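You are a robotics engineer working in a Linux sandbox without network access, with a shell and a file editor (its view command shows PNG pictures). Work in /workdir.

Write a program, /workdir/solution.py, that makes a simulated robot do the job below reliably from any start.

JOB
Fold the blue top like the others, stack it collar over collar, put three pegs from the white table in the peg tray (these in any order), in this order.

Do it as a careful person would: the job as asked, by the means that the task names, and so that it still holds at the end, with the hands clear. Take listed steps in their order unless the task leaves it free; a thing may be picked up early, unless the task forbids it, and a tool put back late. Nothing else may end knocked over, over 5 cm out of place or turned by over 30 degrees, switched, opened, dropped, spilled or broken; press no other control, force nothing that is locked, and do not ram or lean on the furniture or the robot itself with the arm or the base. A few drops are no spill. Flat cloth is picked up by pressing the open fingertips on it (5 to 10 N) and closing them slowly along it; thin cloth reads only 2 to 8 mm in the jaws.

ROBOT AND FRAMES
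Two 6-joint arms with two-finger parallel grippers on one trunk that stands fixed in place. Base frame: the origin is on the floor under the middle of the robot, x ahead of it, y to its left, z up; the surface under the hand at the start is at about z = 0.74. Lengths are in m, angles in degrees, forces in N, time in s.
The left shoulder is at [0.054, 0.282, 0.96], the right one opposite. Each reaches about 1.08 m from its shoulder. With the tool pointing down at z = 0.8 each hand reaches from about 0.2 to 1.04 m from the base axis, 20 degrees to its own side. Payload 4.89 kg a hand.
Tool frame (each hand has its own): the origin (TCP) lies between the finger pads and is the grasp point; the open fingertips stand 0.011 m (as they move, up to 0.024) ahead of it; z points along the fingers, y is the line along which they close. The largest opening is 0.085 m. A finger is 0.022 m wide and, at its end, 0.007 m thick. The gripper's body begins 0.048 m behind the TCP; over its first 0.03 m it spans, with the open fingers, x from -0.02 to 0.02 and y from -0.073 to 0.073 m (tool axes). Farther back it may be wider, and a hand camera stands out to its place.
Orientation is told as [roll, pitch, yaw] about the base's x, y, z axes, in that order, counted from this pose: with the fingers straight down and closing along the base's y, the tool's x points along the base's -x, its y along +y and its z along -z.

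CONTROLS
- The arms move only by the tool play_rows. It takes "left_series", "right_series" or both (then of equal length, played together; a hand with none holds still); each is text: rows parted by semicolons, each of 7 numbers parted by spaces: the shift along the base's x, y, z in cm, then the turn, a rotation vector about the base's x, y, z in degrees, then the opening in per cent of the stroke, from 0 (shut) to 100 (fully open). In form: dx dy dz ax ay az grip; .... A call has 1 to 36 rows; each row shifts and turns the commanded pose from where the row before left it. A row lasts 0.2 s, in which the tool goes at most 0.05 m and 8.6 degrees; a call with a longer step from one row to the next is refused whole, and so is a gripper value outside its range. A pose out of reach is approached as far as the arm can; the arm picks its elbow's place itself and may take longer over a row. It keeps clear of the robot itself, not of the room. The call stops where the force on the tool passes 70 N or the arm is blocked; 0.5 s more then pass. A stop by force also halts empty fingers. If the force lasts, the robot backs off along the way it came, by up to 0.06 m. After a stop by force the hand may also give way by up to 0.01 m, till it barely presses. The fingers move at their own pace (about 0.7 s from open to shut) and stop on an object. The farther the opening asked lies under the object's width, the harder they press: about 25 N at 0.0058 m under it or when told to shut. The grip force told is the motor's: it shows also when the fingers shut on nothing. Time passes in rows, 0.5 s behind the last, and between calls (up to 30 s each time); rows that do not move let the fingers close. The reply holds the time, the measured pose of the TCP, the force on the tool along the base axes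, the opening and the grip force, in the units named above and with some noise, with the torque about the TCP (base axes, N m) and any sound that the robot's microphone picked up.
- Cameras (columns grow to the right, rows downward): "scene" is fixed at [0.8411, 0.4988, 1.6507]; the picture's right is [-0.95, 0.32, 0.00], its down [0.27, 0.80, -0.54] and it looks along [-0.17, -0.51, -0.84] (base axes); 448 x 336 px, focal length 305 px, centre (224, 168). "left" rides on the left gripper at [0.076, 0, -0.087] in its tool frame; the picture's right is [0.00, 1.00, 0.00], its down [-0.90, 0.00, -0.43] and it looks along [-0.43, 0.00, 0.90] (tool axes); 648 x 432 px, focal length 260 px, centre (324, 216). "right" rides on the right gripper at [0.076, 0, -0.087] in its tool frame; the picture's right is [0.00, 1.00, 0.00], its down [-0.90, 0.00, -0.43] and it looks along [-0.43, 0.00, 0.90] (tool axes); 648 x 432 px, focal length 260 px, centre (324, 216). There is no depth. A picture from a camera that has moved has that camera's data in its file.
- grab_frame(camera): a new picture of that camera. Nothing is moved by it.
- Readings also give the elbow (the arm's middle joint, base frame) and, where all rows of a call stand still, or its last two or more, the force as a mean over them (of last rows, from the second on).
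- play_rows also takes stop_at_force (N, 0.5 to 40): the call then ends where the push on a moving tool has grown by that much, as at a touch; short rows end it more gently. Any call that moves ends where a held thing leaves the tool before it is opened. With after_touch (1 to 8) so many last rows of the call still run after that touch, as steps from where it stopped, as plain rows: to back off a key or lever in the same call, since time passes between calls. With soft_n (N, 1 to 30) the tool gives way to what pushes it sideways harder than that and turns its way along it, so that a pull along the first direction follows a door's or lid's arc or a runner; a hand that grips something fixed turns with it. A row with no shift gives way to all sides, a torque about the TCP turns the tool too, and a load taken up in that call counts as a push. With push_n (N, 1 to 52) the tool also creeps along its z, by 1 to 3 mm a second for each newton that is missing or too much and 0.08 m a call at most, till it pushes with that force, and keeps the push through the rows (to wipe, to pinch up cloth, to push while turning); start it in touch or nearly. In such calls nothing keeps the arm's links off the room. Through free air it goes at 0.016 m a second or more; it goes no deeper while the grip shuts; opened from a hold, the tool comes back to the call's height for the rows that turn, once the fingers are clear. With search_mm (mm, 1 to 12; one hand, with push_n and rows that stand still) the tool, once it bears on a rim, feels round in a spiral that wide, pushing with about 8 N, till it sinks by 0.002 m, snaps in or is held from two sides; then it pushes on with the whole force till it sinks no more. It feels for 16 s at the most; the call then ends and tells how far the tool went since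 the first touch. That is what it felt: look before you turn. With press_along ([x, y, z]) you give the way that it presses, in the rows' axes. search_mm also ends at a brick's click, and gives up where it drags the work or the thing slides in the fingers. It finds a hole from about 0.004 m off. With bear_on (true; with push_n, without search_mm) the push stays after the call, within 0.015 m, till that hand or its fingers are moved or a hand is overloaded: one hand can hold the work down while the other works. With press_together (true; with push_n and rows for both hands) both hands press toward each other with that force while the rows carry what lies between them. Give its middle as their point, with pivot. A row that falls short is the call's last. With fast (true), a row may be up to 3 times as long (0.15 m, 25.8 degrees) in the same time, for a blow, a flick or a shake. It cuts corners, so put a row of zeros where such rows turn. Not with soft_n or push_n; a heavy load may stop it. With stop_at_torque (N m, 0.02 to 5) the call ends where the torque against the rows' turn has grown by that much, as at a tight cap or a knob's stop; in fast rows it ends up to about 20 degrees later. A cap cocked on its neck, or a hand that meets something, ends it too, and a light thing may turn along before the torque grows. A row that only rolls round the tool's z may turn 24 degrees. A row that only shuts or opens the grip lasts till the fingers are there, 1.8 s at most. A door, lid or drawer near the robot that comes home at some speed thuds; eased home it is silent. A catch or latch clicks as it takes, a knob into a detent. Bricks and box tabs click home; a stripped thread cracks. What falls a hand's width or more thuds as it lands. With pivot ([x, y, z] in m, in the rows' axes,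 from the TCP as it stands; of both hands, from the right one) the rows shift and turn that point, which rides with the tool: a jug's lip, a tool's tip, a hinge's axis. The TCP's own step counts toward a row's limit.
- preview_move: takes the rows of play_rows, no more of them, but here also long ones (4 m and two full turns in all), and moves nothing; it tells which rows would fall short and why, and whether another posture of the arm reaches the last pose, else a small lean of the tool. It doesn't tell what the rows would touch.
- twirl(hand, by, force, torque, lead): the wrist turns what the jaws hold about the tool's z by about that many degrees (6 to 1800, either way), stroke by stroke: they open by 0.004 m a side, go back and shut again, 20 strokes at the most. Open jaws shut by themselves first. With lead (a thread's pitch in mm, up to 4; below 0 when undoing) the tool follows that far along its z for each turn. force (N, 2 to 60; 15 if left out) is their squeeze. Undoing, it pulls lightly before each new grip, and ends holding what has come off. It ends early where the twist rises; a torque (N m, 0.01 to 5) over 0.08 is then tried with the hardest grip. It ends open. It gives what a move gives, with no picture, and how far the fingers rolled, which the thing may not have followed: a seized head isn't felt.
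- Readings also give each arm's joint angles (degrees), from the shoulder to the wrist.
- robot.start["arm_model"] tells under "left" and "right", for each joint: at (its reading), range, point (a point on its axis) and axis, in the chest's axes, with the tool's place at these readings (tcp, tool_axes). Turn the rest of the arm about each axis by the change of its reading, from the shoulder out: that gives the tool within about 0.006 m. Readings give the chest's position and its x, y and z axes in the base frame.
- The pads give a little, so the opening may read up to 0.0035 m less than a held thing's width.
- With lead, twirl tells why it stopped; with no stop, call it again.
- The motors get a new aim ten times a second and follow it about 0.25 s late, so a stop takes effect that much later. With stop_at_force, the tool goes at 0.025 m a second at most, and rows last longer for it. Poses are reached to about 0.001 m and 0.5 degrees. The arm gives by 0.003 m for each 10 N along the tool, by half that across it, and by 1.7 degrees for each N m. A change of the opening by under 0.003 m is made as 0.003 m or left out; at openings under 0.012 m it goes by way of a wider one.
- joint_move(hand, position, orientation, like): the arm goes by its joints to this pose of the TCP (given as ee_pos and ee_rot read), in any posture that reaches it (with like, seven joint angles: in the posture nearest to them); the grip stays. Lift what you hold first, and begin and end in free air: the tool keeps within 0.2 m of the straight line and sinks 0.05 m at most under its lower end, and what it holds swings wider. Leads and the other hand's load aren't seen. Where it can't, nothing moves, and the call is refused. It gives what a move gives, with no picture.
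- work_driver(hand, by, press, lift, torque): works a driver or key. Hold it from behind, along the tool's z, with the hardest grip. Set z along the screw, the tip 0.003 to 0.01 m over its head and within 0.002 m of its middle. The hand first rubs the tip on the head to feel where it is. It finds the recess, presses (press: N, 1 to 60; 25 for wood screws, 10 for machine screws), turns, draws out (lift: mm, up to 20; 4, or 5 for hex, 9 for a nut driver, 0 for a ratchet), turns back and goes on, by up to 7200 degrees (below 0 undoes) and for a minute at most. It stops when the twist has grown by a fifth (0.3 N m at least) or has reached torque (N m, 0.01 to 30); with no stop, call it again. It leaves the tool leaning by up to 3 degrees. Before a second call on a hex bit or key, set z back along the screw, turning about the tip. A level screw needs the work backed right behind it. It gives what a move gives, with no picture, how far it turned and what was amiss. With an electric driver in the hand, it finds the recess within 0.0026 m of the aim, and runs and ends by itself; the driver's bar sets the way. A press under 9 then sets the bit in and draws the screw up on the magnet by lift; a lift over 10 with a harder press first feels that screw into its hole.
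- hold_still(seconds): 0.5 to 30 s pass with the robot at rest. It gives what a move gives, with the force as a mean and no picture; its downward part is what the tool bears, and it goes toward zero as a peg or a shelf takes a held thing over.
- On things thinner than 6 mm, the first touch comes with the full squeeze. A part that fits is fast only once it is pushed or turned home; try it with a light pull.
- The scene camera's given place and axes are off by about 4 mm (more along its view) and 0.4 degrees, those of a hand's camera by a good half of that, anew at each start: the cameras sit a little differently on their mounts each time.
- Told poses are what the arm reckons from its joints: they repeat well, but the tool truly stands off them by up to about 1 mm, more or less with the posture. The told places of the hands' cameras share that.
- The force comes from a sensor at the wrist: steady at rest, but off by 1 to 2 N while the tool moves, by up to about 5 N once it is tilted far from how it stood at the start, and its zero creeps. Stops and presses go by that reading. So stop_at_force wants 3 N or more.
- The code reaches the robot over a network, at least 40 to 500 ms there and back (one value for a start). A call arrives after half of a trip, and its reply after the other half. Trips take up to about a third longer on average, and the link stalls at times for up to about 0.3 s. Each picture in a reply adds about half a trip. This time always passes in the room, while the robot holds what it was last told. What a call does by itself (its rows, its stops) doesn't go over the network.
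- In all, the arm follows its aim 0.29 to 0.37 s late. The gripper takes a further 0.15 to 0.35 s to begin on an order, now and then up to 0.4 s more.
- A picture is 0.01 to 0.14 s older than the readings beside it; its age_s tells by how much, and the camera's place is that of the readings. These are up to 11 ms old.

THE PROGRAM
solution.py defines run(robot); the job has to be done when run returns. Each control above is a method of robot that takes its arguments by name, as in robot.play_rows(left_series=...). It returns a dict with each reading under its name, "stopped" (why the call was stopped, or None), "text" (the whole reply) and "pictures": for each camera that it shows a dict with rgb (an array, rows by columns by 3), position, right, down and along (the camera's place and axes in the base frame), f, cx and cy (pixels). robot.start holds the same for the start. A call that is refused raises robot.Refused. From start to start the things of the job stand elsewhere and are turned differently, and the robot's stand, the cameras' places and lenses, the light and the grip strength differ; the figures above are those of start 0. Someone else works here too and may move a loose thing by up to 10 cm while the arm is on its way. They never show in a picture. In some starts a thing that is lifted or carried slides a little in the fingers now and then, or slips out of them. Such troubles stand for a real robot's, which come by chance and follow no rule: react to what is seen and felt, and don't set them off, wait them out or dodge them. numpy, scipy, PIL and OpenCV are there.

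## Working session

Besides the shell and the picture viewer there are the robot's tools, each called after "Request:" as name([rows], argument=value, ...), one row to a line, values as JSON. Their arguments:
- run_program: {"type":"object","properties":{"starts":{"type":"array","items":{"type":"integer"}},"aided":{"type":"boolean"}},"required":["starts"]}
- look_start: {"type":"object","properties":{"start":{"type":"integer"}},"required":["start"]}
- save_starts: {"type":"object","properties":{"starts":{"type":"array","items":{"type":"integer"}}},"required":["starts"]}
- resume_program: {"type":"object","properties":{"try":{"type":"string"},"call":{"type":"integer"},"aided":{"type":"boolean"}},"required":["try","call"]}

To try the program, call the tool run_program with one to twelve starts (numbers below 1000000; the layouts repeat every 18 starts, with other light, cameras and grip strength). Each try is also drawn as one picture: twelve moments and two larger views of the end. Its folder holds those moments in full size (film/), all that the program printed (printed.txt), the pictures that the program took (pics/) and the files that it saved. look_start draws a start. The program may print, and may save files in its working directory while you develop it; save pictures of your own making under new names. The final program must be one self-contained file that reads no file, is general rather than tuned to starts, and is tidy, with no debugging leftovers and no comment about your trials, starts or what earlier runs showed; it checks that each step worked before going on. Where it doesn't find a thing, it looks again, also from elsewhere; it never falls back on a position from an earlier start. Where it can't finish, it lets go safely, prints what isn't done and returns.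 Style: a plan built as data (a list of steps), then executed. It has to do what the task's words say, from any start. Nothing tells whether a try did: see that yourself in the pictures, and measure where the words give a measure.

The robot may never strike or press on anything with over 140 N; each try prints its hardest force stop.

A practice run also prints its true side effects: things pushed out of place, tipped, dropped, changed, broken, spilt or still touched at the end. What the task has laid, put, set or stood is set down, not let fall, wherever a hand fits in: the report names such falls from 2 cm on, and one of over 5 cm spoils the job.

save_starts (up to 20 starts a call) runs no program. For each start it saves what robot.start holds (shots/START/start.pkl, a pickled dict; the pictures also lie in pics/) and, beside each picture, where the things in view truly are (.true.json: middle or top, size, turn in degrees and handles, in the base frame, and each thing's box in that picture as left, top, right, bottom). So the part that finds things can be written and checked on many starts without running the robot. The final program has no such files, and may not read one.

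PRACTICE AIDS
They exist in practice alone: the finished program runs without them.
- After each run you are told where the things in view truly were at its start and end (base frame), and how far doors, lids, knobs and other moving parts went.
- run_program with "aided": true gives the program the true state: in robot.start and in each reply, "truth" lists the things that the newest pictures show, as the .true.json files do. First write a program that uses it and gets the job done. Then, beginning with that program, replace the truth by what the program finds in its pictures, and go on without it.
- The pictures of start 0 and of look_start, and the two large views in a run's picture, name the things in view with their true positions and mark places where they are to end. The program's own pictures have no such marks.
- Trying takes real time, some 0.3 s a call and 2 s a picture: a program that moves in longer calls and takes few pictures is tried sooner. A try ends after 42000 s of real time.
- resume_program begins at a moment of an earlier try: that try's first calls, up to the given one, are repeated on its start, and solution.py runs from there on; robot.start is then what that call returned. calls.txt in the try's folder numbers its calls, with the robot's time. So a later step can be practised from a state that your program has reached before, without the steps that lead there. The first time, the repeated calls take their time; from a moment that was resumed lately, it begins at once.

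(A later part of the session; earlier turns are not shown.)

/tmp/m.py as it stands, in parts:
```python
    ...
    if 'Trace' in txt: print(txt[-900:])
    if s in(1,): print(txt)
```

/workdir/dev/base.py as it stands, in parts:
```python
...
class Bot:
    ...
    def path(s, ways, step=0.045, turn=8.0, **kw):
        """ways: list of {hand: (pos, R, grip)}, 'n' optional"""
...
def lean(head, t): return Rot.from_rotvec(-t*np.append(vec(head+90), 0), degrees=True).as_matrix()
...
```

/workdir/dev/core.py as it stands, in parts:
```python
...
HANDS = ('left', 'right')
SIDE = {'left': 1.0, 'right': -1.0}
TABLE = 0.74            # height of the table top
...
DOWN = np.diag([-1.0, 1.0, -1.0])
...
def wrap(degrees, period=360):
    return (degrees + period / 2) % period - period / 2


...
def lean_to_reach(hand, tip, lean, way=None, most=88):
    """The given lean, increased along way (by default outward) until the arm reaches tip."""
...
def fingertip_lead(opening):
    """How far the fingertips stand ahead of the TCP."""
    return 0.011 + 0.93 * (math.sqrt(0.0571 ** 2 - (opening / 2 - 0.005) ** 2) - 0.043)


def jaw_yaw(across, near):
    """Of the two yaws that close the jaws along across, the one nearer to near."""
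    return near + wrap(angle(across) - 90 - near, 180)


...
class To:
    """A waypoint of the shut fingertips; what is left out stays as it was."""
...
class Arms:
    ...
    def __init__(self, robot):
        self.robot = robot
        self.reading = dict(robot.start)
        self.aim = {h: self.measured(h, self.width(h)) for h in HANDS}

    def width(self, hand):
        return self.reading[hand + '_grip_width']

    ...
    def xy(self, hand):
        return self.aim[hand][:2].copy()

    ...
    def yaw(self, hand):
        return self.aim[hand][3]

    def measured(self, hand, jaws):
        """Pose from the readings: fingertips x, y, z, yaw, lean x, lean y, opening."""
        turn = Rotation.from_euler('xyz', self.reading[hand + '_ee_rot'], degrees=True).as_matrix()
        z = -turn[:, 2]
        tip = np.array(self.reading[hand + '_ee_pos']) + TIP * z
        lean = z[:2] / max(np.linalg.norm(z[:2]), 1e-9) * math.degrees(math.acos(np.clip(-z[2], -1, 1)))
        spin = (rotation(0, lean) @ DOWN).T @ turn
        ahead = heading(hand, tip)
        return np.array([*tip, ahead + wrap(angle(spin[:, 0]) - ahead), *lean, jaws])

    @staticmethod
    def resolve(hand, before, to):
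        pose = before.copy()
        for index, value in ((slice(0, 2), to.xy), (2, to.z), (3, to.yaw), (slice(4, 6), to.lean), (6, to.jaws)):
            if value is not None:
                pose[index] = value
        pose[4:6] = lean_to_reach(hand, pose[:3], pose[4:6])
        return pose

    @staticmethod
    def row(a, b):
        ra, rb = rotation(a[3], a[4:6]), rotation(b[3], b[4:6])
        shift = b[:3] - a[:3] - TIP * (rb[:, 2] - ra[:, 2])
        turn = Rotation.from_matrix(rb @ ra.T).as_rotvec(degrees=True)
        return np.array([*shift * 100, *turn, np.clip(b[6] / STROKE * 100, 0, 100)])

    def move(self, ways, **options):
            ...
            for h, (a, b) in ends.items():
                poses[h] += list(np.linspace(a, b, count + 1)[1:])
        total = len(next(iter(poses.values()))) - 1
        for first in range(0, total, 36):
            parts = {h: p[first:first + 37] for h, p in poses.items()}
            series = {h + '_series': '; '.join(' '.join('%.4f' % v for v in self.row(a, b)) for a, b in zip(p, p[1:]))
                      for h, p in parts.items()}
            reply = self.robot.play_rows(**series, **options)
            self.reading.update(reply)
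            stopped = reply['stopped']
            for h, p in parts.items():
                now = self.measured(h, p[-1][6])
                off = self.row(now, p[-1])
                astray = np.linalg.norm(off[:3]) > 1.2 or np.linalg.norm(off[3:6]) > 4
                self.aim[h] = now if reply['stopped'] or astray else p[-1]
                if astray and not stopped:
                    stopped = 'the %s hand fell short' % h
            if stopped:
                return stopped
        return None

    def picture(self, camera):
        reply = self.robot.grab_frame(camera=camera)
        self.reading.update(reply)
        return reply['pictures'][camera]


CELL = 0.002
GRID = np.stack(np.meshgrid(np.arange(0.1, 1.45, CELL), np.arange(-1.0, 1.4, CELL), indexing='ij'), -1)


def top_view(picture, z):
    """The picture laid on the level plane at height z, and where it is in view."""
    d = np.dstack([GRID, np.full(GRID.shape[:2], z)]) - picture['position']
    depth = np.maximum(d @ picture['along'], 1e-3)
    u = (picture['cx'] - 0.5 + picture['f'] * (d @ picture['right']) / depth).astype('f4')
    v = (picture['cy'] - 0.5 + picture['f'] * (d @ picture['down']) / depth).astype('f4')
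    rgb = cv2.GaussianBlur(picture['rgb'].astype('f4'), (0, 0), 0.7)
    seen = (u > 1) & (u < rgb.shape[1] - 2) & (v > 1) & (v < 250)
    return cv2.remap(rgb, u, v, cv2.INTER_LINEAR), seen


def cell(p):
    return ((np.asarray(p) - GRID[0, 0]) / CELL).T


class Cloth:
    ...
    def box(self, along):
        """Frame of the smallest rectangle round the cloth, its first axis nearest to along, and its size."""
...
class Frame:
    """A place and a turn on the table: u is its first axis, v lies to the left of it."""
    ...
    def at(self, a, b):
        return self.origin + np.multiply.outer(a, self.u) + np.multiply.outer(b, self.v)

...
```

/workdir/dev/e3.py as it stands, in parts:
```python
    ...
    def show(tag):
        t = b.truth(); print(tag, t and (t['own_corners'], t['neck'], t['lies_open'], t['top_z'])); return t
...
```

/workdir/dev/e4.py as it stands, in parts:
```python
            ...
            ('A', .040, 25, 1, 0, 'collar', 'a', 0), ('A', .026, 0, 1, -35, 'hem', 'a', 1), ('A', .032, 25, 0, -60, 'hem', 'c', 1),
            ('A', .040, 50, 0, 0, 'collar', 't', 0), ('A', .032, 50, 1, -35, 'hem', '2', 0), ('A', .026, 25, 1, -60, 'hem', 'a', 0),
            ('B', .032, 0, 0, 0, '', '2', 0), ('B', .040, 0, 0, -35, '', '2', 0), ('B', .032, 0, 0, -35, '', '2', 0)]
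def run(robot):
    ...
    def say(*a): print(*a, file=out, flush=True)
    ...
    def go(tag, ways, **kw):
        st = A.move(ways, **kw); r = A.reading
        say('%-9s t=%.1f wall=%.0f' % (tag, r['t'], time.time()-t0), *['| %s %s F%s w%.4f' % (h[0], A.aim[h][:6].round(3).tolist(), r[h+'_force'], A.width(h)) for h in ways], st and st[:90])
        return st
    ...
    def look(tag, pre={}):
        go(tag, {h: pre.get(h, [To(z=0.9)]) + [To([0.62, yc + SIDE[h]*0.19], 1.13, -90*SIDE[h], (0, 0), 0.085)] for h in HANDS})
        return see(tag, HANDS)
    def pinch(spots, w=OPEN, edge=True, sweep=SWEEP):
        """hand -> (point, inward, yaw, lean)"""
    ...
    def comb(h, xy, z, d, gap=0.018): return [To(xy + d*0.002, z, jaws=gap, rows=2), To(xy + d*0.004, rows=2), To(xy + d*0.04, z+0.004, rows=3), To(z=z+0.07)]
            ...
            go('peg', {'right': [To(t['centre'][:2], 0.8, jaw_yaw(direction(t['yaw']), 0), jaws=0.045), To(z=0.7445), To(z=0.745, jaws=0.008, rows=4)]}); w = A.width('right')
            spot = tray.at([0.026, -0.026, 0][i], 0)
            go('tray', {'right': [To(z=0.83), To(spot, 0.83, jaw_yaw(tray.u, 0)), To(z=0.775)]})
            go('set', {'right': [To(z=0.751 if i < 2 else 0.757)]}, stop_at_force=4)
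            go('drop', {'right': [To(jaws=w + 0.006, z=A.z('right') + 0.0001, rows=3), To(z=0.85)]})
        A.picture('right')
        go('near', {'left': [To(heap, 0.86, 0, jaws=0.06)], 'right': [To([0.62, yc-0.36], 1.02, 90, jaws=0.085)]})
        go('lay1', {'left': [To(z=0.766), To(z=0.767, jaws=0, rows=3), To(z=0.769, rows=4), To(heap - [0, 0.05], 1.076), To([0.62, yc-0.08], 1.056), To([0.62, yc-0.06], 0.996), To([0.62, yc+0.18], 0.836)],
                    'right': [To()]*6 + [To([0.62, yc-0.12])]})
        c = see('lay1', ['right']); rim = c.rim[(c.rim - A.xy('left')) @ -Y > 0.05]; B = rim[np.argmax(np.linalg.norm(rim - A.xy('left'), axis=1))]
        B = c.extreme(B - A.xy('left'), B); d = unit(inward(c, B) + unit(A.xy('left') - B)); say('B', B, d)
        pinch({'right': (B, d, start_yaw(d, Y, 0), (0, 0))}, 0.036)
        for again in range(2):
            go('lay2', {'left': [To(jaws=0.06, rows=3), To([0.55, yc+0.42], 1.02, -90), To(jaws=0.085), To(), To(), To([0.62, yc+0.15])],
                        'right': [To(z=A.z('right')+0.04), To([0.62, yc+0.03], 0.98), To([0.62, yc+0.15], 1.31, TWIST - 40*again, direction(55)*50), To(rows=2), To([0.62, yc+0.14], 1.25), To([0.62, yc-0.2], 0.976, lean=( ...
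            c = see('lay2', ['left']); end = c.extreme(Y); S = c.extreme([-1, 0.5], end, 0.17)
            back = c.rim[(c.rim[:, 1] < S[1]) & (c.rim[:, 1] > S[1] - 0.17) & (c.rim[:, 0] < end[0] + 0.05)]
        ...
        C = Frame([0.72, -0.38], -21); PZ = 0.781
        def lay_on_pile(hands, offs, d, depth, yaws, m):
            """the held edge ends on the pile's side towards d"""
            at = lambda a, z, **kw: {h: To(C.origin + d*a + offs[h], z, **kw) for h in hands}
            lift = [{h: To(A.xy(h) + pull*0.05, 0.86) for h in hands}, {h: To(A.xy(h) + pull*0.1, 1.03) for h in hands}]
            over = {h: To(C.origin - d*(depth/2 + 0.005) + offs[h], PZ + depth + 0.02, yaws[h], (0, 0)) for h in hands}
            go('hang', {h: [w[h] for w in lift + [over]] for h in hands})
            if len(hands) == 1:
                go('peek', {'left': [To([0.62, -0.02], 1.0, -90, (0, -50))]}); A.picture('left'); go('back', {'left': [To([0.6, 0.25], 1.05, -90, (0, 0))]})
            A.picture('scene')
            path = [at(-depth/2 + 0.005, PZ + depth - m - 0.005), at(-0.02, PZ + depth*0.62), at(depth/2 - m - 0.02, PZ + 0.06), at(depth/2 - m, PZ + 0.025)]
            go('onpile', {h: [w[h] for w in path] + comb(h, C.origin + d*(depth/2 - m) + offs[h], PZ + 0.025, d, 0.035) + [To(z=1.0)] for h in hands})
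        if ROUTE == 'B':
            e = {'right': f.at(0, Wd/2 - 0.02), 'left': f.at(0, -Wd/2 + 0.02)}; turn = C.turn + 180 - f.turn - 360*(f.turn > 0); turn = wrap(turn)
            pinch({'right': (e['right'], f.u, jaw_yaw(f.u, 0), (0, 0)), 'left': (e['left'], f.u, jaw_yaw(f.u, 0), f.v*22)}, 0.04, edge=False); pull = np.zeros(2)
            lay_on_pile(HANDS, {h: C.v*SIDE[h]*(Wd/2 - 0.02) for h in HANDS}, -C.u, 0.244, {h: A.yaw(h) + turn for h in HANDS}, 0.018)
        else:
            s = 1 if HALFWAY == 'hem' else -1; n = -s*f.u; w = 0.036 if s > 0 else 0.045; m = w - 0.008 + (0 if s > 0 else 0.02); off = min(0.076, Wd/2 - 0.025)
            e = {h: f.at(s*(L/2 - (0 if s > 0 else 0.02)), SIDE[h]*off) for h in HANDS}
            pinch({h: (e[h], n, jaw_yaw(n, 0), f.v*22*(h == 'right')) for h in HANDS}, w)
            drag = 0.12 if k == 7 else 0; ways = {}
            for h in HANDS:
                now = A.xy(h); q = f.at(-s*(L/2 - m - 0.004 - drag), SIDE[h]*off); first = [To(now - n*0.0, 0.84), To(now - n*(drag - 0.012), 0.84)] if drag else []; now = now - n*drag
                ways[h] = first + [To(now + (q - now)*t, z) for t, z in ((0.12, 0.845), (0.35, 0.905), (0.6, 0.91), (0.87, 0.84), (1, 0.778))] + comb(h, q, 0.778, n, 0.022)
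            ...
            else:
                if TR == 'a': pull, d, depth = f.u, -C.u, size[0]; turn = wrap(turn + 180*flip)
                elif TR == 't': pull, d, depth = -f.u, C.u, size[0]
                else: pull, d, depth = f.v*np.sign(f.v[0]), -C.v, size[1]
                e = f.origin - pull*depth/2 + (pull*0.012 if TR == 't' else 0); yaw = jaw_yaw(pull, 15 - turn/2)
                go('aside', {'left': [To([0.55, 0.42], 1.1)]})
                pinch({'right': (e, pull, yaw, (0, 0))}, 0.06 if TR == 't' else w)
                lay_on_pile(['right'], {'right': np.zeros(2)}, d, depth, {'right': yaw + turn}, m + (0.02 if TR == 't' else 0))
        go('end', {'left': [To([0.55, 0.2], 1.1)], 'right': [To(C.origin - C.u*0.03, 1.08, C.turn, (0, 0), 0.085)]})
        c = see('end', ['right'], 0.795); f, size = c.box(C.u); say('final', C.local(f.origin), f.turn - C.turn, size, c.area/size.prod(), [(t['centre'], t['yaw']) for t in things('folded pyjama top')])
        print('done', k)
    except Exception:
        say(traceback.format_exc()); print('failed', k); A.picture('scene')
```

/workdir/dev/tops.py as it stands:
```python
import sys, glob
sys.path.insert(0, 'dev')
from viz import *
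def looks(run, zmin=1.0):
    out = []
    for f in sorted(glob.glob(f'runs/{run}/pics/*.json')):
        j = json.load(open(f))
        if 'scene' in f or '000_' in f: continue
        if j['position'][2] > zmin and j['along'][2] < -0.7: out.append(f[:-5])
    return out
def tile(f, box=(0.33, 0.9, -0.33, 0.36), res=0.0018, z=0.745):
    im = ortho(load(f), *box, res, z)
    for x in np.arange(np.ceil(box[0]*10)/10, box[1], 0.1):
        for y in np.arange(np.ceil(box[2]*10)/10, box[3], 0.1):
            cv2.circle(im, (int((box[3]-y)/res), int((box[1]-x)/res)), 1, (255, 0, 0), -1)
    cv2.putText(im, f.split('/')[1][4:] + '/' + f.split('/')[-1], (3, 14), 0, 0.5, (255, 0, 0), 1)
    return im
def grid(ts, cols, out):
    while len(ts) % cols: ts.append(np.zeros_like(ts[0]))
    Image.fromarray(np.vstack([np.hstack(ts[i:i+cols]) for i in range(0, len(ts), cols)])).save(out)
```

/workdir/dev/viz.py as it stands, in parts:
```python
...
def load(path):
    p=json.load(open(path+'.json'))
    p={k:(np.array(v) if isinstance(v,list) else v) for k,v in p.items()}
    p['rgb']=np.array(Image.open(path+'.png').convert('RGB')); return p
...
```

```bash
cd /workdir; python3 - <<'E'
s=open('dev/core.py').read()
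s=s.replace("""        self.aim = {h: self.measured(h, self.width(h)) for h in HANDS}
""","""        self.aim = {h: self.measured(h, self.width(h)) for h in HANDS}
        self.lean = {h: (0.0, 0.0) for h in HANDS}
""")
s=s.replace("""    @staticmethod
    def resolve(hand, before, to):
        pose = before.copy()
        for index, value in ((slice(0, 2), to.xy), (2, to.z), (3, to.yaw), (slice(4, 6), to.lean), (6, to.jaws)):
            if value is not None:
                pose[index] = value
        pose[4:6] = lean_to_reach(hand, pose[:3], pose[4:6])
        return pose
""","""    def resolve(self, hand, before, to):
        pose = before.copy()
        for index, value in ((slice(0, 2), to.xy), (2, to.z), (3, to.yaw), (6, to.jaws)):
            if value is not None:
                pose[index] = value
        if to.lean is not None:
            self.lean[hand] = to.lean
        pose[4:6] = lean_to_reach(hand, pose[:3], self.lean[hand])
        return pose
""")
s=s.replace("""        self.reading.update(reply)
        return reply['pictures'][camera]
""","""        self.reading.update(reply)
        picture = dict(reply['pictures'][camera])
        picture['clear'] = np.ones(picture['rgb'].shape[:2], 'u1')
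        if camera in HANDS:
            hide_gripper(picture, self.reading[camera + '_ee_pos'], self.reading[camera + '_ee_rot'], self.width(camera))
        return picture


def project(picture, points):
    \"\"\"Column and row at which points of the base frame show.\"\"\"
    d = points - picture['position']
    depth = np.maximum(d @ picture['along'], 1e-3)
    return np.stack([picture['cx'] - 0.5 + picture['f'] * (d @ picture['right']) / depth,
                     picture['cy'] - 0.5 + picture['f'] * (d @ picture['down']) / depth], -1).astype('f4')


def hide_gripper(picture, tcp, angles, opening):
    \"\"\"Marks the pixels that the camera's own gripper covers.\"\"\"
    axes = Rotation.from_euler('xyz', angles, degrees=True).as_matrix() @ DOWN
    pad, lead = opening / 2, fingertip_lead(opening)
    sections = [[(0.014, pad - 0.003, lead + 0.004), (0.014, pad + 0.012, lead + 0.004),
                 (0.017, pad - 0.003, lead - 0.04), (0.017, pad + 0.024, lead - 0.034)],
                [(0.022, pad - 0.003, lead - 0.034), (0.022, pad + 0.024, lead - 0.03), (0.022, 0.078, -0.06), (0.022, 0.01, -0.075)],
                [(0.022, 0.0, -0.044), (0.022, 0.03, -0.044), (0.04, 0.045, -0.07), (0.04, 0.0, -0.07)]]
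    for section in sections:
        for side in (1, -1):
            corners = np.vstack([np.array(section) * [x, side, 1] for x in (1, -1)])
            cv2.fillConvexPoly(picture['clear'], cv2.convexHull(project(picture, tcp + corners @ axes.T).astype('i4')), 0)
""")
a=s.index("    d = np.dstack([GRID"); b=s.index("def cell(")
s=s[:a]+"""    pixels = project(picture, np.dstack([GRID, np.full(GRID.shape[:2], z)]))
    rgb = cv2.GaussianBlur(picture['rgb'].astype('f4'), (0, 0), 0.7)
    seen = cv2.remap(picture['clear'].astype('f4'), pixels, None, cv2.INTER_LINEAR) > 0.99
    return cv2.remap(rgb, pixels, None, cv2.INTER_LINEAR), seen


"""+s[b:]
open('dev/core.py','w').write(s)
s=open('dev/e4.py').read()
s=s.replace("('A', .032, 50, 1, -35, 'hem', '2', 0)","('A', .032, 50, 1, -35, 'hem', 'c', 0)")
s=s.replace("('B', .032, 0, 0, 0, '', '2', 0), ('B', .040, 0, 0, -35, '', '2', 0), ('B', .032, 0, 0, -35, '', '2', 0)","('B', .032, 0, 0, 0, '', 'a', 0), ('B', .040, 0, 0, -35, '', 'c', 0), ('B', .032, 0, 0, -35, '', 't', 0)")
s=s.replace("To([0.62, yc-0.12])]})","To([0.62, yc-0.08], 1.05)]})")
s=s.replace("def lay_on_pile(hands, offs, d, depth, yaws, m):","def lay_on_pile(hands, offs, d, depth, yaws, m, C=C, PZ=PZ):")
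a=s.index("            lay_on_pile(HANDS, {h: C.v*SIDE[h]*(Wd/2"); b=s.index("        go('end'")
s=s[:a]+"""            lay_on_pile(HANDS, {h: Y*SIDE[h]*(Wd/2 - 0.02) for h in HANDS}, -X, 0.244, {h: A.yaw(h) + turn for h in HANDS}, 0.018, Frame([0.64, yc], 0), TABLE)
            c = look('half', {h: [To()] for h in HANDS}); n = X; s = -1
        else:
            s = 1 if HALFWAY == 'hem' else -1; n = -s*f.u; w = 0.036 if s > 0 else 0.045; m = w - 0.008 + (0 if s > 0 else 0.02); off = min(0.076, Wd/2 - 0.025)
            e = {h: f.at(s*(L/2 - (0 if s > 0 else 0.02)), SIDE[h]*off) for h in HANDS}
            pinch({h: (e[h], n, jaw_yaw(n, 0), f.v*25*(h == 'right')) for h in HANDS}, w)
            drag = 0.12 if k == 7 else 0; ways = {}
            for h in HANDS:
                now = A.xy(h); q = f.at(-s*(L/2 - m - 0.004 - drag), SIDE[h]*off); first = [To(now + n*0.01, 0.83), To(now - n*(drag - 0.016), 0.83)] if drag else []; now = now - n*drag
                ways[h] = first + [To(now + (q - now)*t, z) for t, z in ((0.12, 0.845), (0.35, 0.905), (0.6, 0.91), (0.87, 0.84), (1, 0.778))] + comb(h, q, 0.778, n, 0.022)
            c = look('half', ways)
        f, size = c.box(n); say('bundle', f.origin, f.turn, size)   # f.u: fold -> open end
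        turn = wrap(C.turn - f.turn); flip = s > 0; w = 0.05; m = w - 0.014
        if TR == 'a': pull, d, depth = f.u, -C.u, size[0]; turn = wrap(turn + 180*flip)
        elif TR == 't': pull, d, depth = -f.u, C.u, size[0]
        else: pull, d, depth = f.v*np.sign(f.v @ (X + 0.5*Y)), -C.v, size[1]
        depth = min(depth, 0.27); e = f.origin - pull*depth/2 + (pull*0.012 if TR == 't' else 0); yaw = jaw_yaw(pull, 15 - turn/2)
        go('aside', {'left': [To([0.55, 0.42], 1.1)]})
        pinch({'right': (e, pull, yaw, (0, 0))}, 0.06 if TR == 't' else w)
        lay_on_pile(['right'], {'right': np.zeros(2)}, d, depth, {'right': yaw + turn}, m + (0.02 if TR == 't' else 0))
"""+s[b:]
s=s.replace("turn = C.turn + 180 - f.turn - 360*(f.turn > 0); turn = wrap(turn)","turn = wrap(180 - f.turn)")
open('dev/e4.py','w').write(s)
E
cat dev/core.py dev/e4.py > solution.py; sed -i 's/if s in(1,): print(txt)/pass/' /tmp/m.py; python3 /tmp/m.py 2>&1 | cut -c1-300; tail -22 /tmp/mk/log.txt | cut -c1-200
cat > /tmp/v.py <<'E'
import sys,pickle; sys.path.insert(0,'dev')
from tops import *
from core import *
ts=[]
for s in range(6):
    st=pickle.load(open(f'shots/{s}/start.pkl','rb')); h=HANDS[s%2]; p=dict(st['pictures'][h]); p['clear']=np.ones((432,648),'u1')
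    hide_gripper(p,st[h+'_ee_pos'],st[h+'_ee_rot'],0.085); im=p['rgb'].copy(); im[p['clear']==0,0]=255; ts.append(im)
grid(ts,3,'pics/a.png')
E
python3 /tmp/v.py
```

```text
done 0
1 t 169
done 1
19 t 169
done 2
37 t 168
done 3
55 t 166
done 4
73 t 176
done 5
91 t 175
done 6
109 t 168
done 7
127 t 168
done 8
145 t 170
   BAD call 41 {'near': (np.float64(-0.02), 'hand', 'cam', 13, array([0.68, 0.12, 1.04]), array([0.75, 0.02, 1.04]))}
   BAD call 42 {'near': (np.float64(0.018), 'hand', 'cam', 0, array([0.76, 0.15, 0.98]), array([ 0.76, -0.01,  0.98]))}
   BAD call 43 {'near': (np.float64(0.018), 'hand', 'cam', 0, array([0.5 , 0.15, 1.02]), array([ 0.5 , -0.01,  1.02]))}
done 9
163 t 174
   BAD call 41 {'near': (np.float64(-0.02), 'hand', 'cam', 13, array([0.68, 0.12, 1.04]), array([0.75, 0.02, 1.04]))}
   BAD call 42 {'near': (np.float64(0.018), 'hand', 'cam', 0, array([0.76, 0.15, 0.98]), array([ 0.76, -0.01,  0.98]))}
   BAD call 43 {'near': (np.float64(0.018), 'hand', 'cam', 0, array([0.5 , 0.15, 1.02]), array([ 0.5 , -0.01,  1.02]))}
done 10
181 t 173
   BAD call 41 {'near': (np.float64(-0.02), 'hand', 'cam', 13, array([0.68, 0.12, 1.04]), array([0.75, 0.02, 1.04]))}
   BAD call 42 {'near': (np.float64(0.018), 'hand', 'cam', 0, array([0.76, 0.15, 0.98]), array([ 0.76, -0.01,  0.98]))}
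   BAD call 43 {'near': (np.float64(0.018), 'hand', 'cam', 0, array([0.5 , 0.15, 1.02]), array([ 0.5 , -0.01,  1.02]))}
done 11
199 t 174
press     t=121.8 wall=4 | l [0.537, 0.263, 0.739, -89.924, 0.0, 0.0] F[0.0, 0.0, 0.0] w0.0320 | r [0.537, -0.152, 0.739, 90.076, 0.0, 0.0] F[0.0, 0.0, 0.0] w0.0320 None
pinched   t=124.4 wall=4 | l [0.537, 0.263, 0.754, -89.924, 0.0, 0.0] F[0.0, 0.0, 0.0] w0.0030 | r [0.537, -0.152, 0.754, 90.076, 0.0, 0.0] F[0.0, 0.0, 0.0] w0.0030 None
fold      t=131.0 wall=4 | l [0.62, 0.26, 1.13, -90.0, 0.0, 0.0] F[0.0, 0.0, 0.0] w0.0850 | r [0.62, -0.12, 1.13, 90.0, 0.0, 0.0] F[0.0, 0.0, 0.0] w0.0850 None
fold area 0.097 moon 0 ([[0.503, 0.312, 0.746], [0.591, 0.413, 0.746], [0.559, 0.414, 0.75], [0.461, 0.372, 0.745]], [0.557, 0.488, 0.748], 0.21, 0.826)
strip [0.645 0.067] -90.0 0.478 0.20612244897959203
press     t=134.6 wall=4 | r [0.728, 0.067, 0.738, 0.0, 0.0, 0.0] F[0.0, 0.0, 0.0] w0.0400 | l [0.57, 0.067, 0.742, 0.0, 22.0, 0.0] F[0.0, 0.0, 0.0] w0.0400 None
pinched   t=137.2 wall=4 | r [0.728, 0.067, 0.754, 0.0, 0.0, 0.0] F[0.0, 0.0, 0.0] w0.0030 | l [0.57, 0.067, 0.758, 0.0, 22.0, 0.0] F[0.0, 0.0, 0.0] w0.0030 None
hang      t=141.6 wall=4 | l [0.767, 0.153, 1.004, -90.0, 0.0, 0.0] F[0.0, 0.0, 0.0] w0.0030 | r [0.767, -0.013, 1.004, -90.0, 0.0, 0.0] F[0.0, 0.0, 0.0] w0.0030 None
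onpile    t=146.4 wall=4 | l [0.496, 0.153, 1.0, -90.0, 0.0, 0.0] F[0.0, 0.0, 0.0] w0.0350 | r [0.496, -0.013, 1.0, -90.0, 0.0, 0.0] F[0.0, 0.0, 0.0] w0.0350 None
half      t=151.6 wall=4 | l [0.62, 0.26, 1.13, -90.0, 0.0, 0.0] F[0.0, 0.0, 0.0] w0.0850 | r [0.62, -0.12, 1.13, 90.0, 0.0, 0.0] F[0.0, 0.0, 0.0] w0.0850 None
half area 0.051 moon 0 ([[0.503, 0.312, 0.746], [0.591, 0.413, 0.746], [0.559, 0.414, 0.75], [0.461, 0.372, 0.745]], [0.557, 0.488, 0.748], 0.21, 0.826)
bundle [ 0.645 -0.05 ] 0.0 [0.21020408 0.24081633]
aside     t=153.0 wall=5 | l [0.55, 0.42, 1.1, -90.0, 0.0, 0.0] F[0.0, 0.0, 0.0] w0.0850 None
press     t=155.8 wall=5 | r [0.716, -0.05, 0.734, 90.0, 0.0, 0.0] F[0.0, 0.0, 0.0] w0.0600 None
pinched   t=158.4 wall=5 | r [0.716, -0.05, 0.754, 90.0, 0.0, 0.0] F[0.0, 0.0, 0.0] w0.0030 None
hang      t=161.8 wall=5 | r [0.617, -0.341, 1.011, 69.0, 0.0, 0.0] F[0.0, 0.0, 0.0] w0.0030 None
peek      t=164.4 wall=5 | l [0.62, -0.02, 1.0, -90.0, 0.0, -50.0] F[0.0, 0.0, 0.0] w0.0850 None
back      t=166.4 wall=5 | l [0.6, 0.25, 1.05, -90.0, 0.0, 0.0] F[0.0, 0.0, 0.0] w0.0850 None
onpile    t=170.8 wall=5 | r [0.803, -0.412, 1.0, 69.0, 0.0, 0.0] F[0.0, 0.0, 0.0] w0.0350 None
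end       t=173.6 wall=5 | l [0.55, 0.2, 1.1, -90.0, 0.0, 0.0] F[0.0, 0.0, 0.0] w0.0850 | r [0.692, -0.369, 1.08, -21.0, 0.0, 0.0] F[0.0, 0.0, 0.0] w0.0850 None
end area 0.043 moon 0 ([[0.503, 0.312, 0.746], [0.591, 0.413, 0.746], [0.559, 0.414, 0.75], [0.461, 0.372, 0.745]], [0.557, 0.488, 0.748], 0.21, 0.826)
final [-1.17458606e-02 -9.56960878e-05] 21.0 [0.21428571 0.19616327] 1.0171527257594568 [([0.72, -0.38, 0.771], -111.0), ([0.715, -0.385, 0.75], -113.0)]
```

View /workdir/pics/a.png

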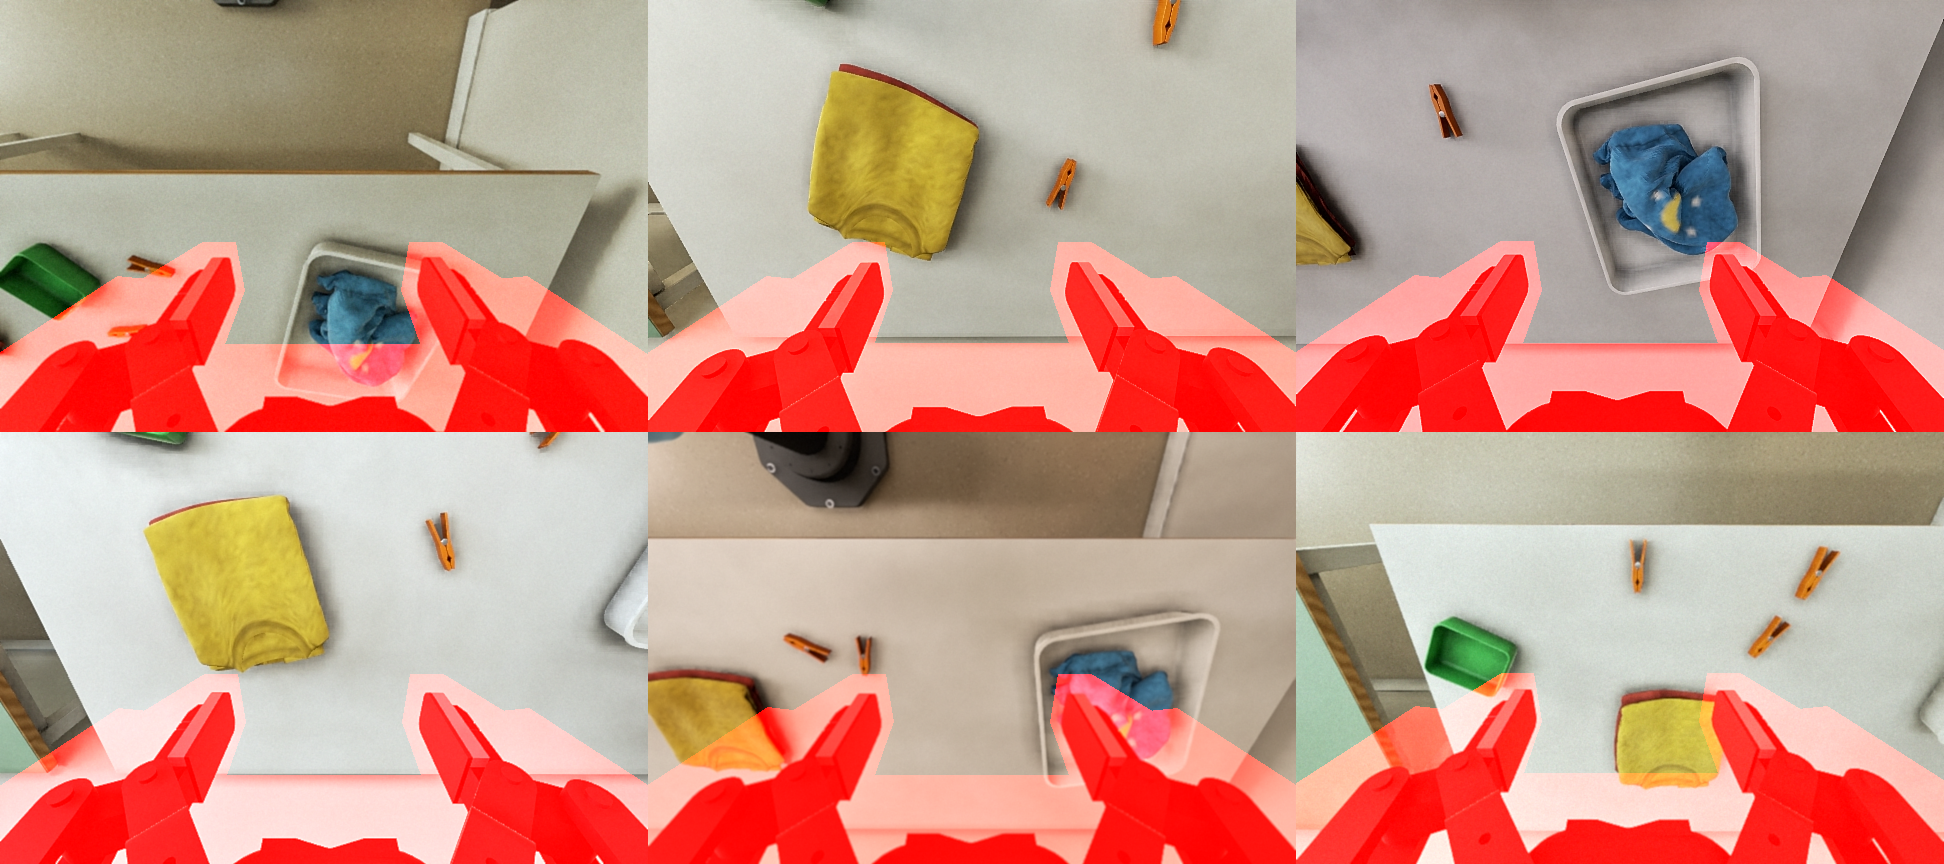

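```bash
cd /workdir; python3 - <<'E'
s=open('dev/core.py').read()
a=s.index("        picture = dict(reply['pictures'][camera])"); b=s.index("def project(")
s=s[:a]+"        return reply['pictures'][camera]\n\n\n"+s[b:]
a=s.index("def hide_gripper"); b=s.index("CELL = ")
s=s[:a]+'''# Half of the open gripper as a hand's camera sees it, in focal lengths from the picture's centre.
GRIPPER = np.array([(-2.0, 1.2), (-1.25, 0.66), (-0.96, 0.44), (-0.68, 0.42), (-0.49, 0.16), (-0.42, 0.125),
                    (-0.305, 0.14), (-0.305, 0.29), (-0.41, 0.52), (-0.42, 0.66)])


def unhidden(picture):
    """Pixels of a hand's picture that its open gripper leaves free."""
    outline = np.vstack([GRIPPER, GRIPPER[::-1] * [-1, 1]]) * picture['f'] + [picture['cx'], picture['cy']]
    return cv2.fillPoly(np.ones(picture['rgb'].shape[:2], 'f4'), [outline.astype('i4')], 0)


'''+s[b:]
s=s.replace("picture['clear'].astype('f4')","unhidden(picture)")
open('dev/core.py','w').write(s)
s=open('dev/e4.py').read()
a=s.index("            lay_on_pile(HANDS, {h: Y*SIDE"); b=s.index("        else:\n            s = 1 if HALFWAY")
s=s[:a]+"""            lay_on_pile(HANDS, {h: A.xy(h) - f.origin for h in HANDS}, f.u, 0.244, {h: A.yaw(h) for h in HANDS}, 0.018, Frame(f.origin - f.u*0.06, 0), TABLE)
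            c = look('half', {h: [To()] for h in HANDS}); n = -f.u; s = -1
"""+s[b:]
s=s.replace("PZ + depth + 0.02, yaws[h], (0, 0))","PZ + depth + 0.02, yaws[h])").replace("f.v*22)}, 0.04","f.v*25)}, 0.04")
open('dev/e4.py','w').write(s)
E
cat dev/core.py dev/e4.py > solution.py; python3 /tmp/m.py 2>&1 | cut -c1-300
```

```text
done 0
1 t 169
done 1
19 t 169
done 2
37 t 168
done 3
55 t 166
done 4
73 t 176
done 5
91 t 175
done 6
109 t 168
done 7
127 t 168
done 8
145 t 170
done 9
163 t 172
done 10
181 t 170
done 11
199 t 173
```

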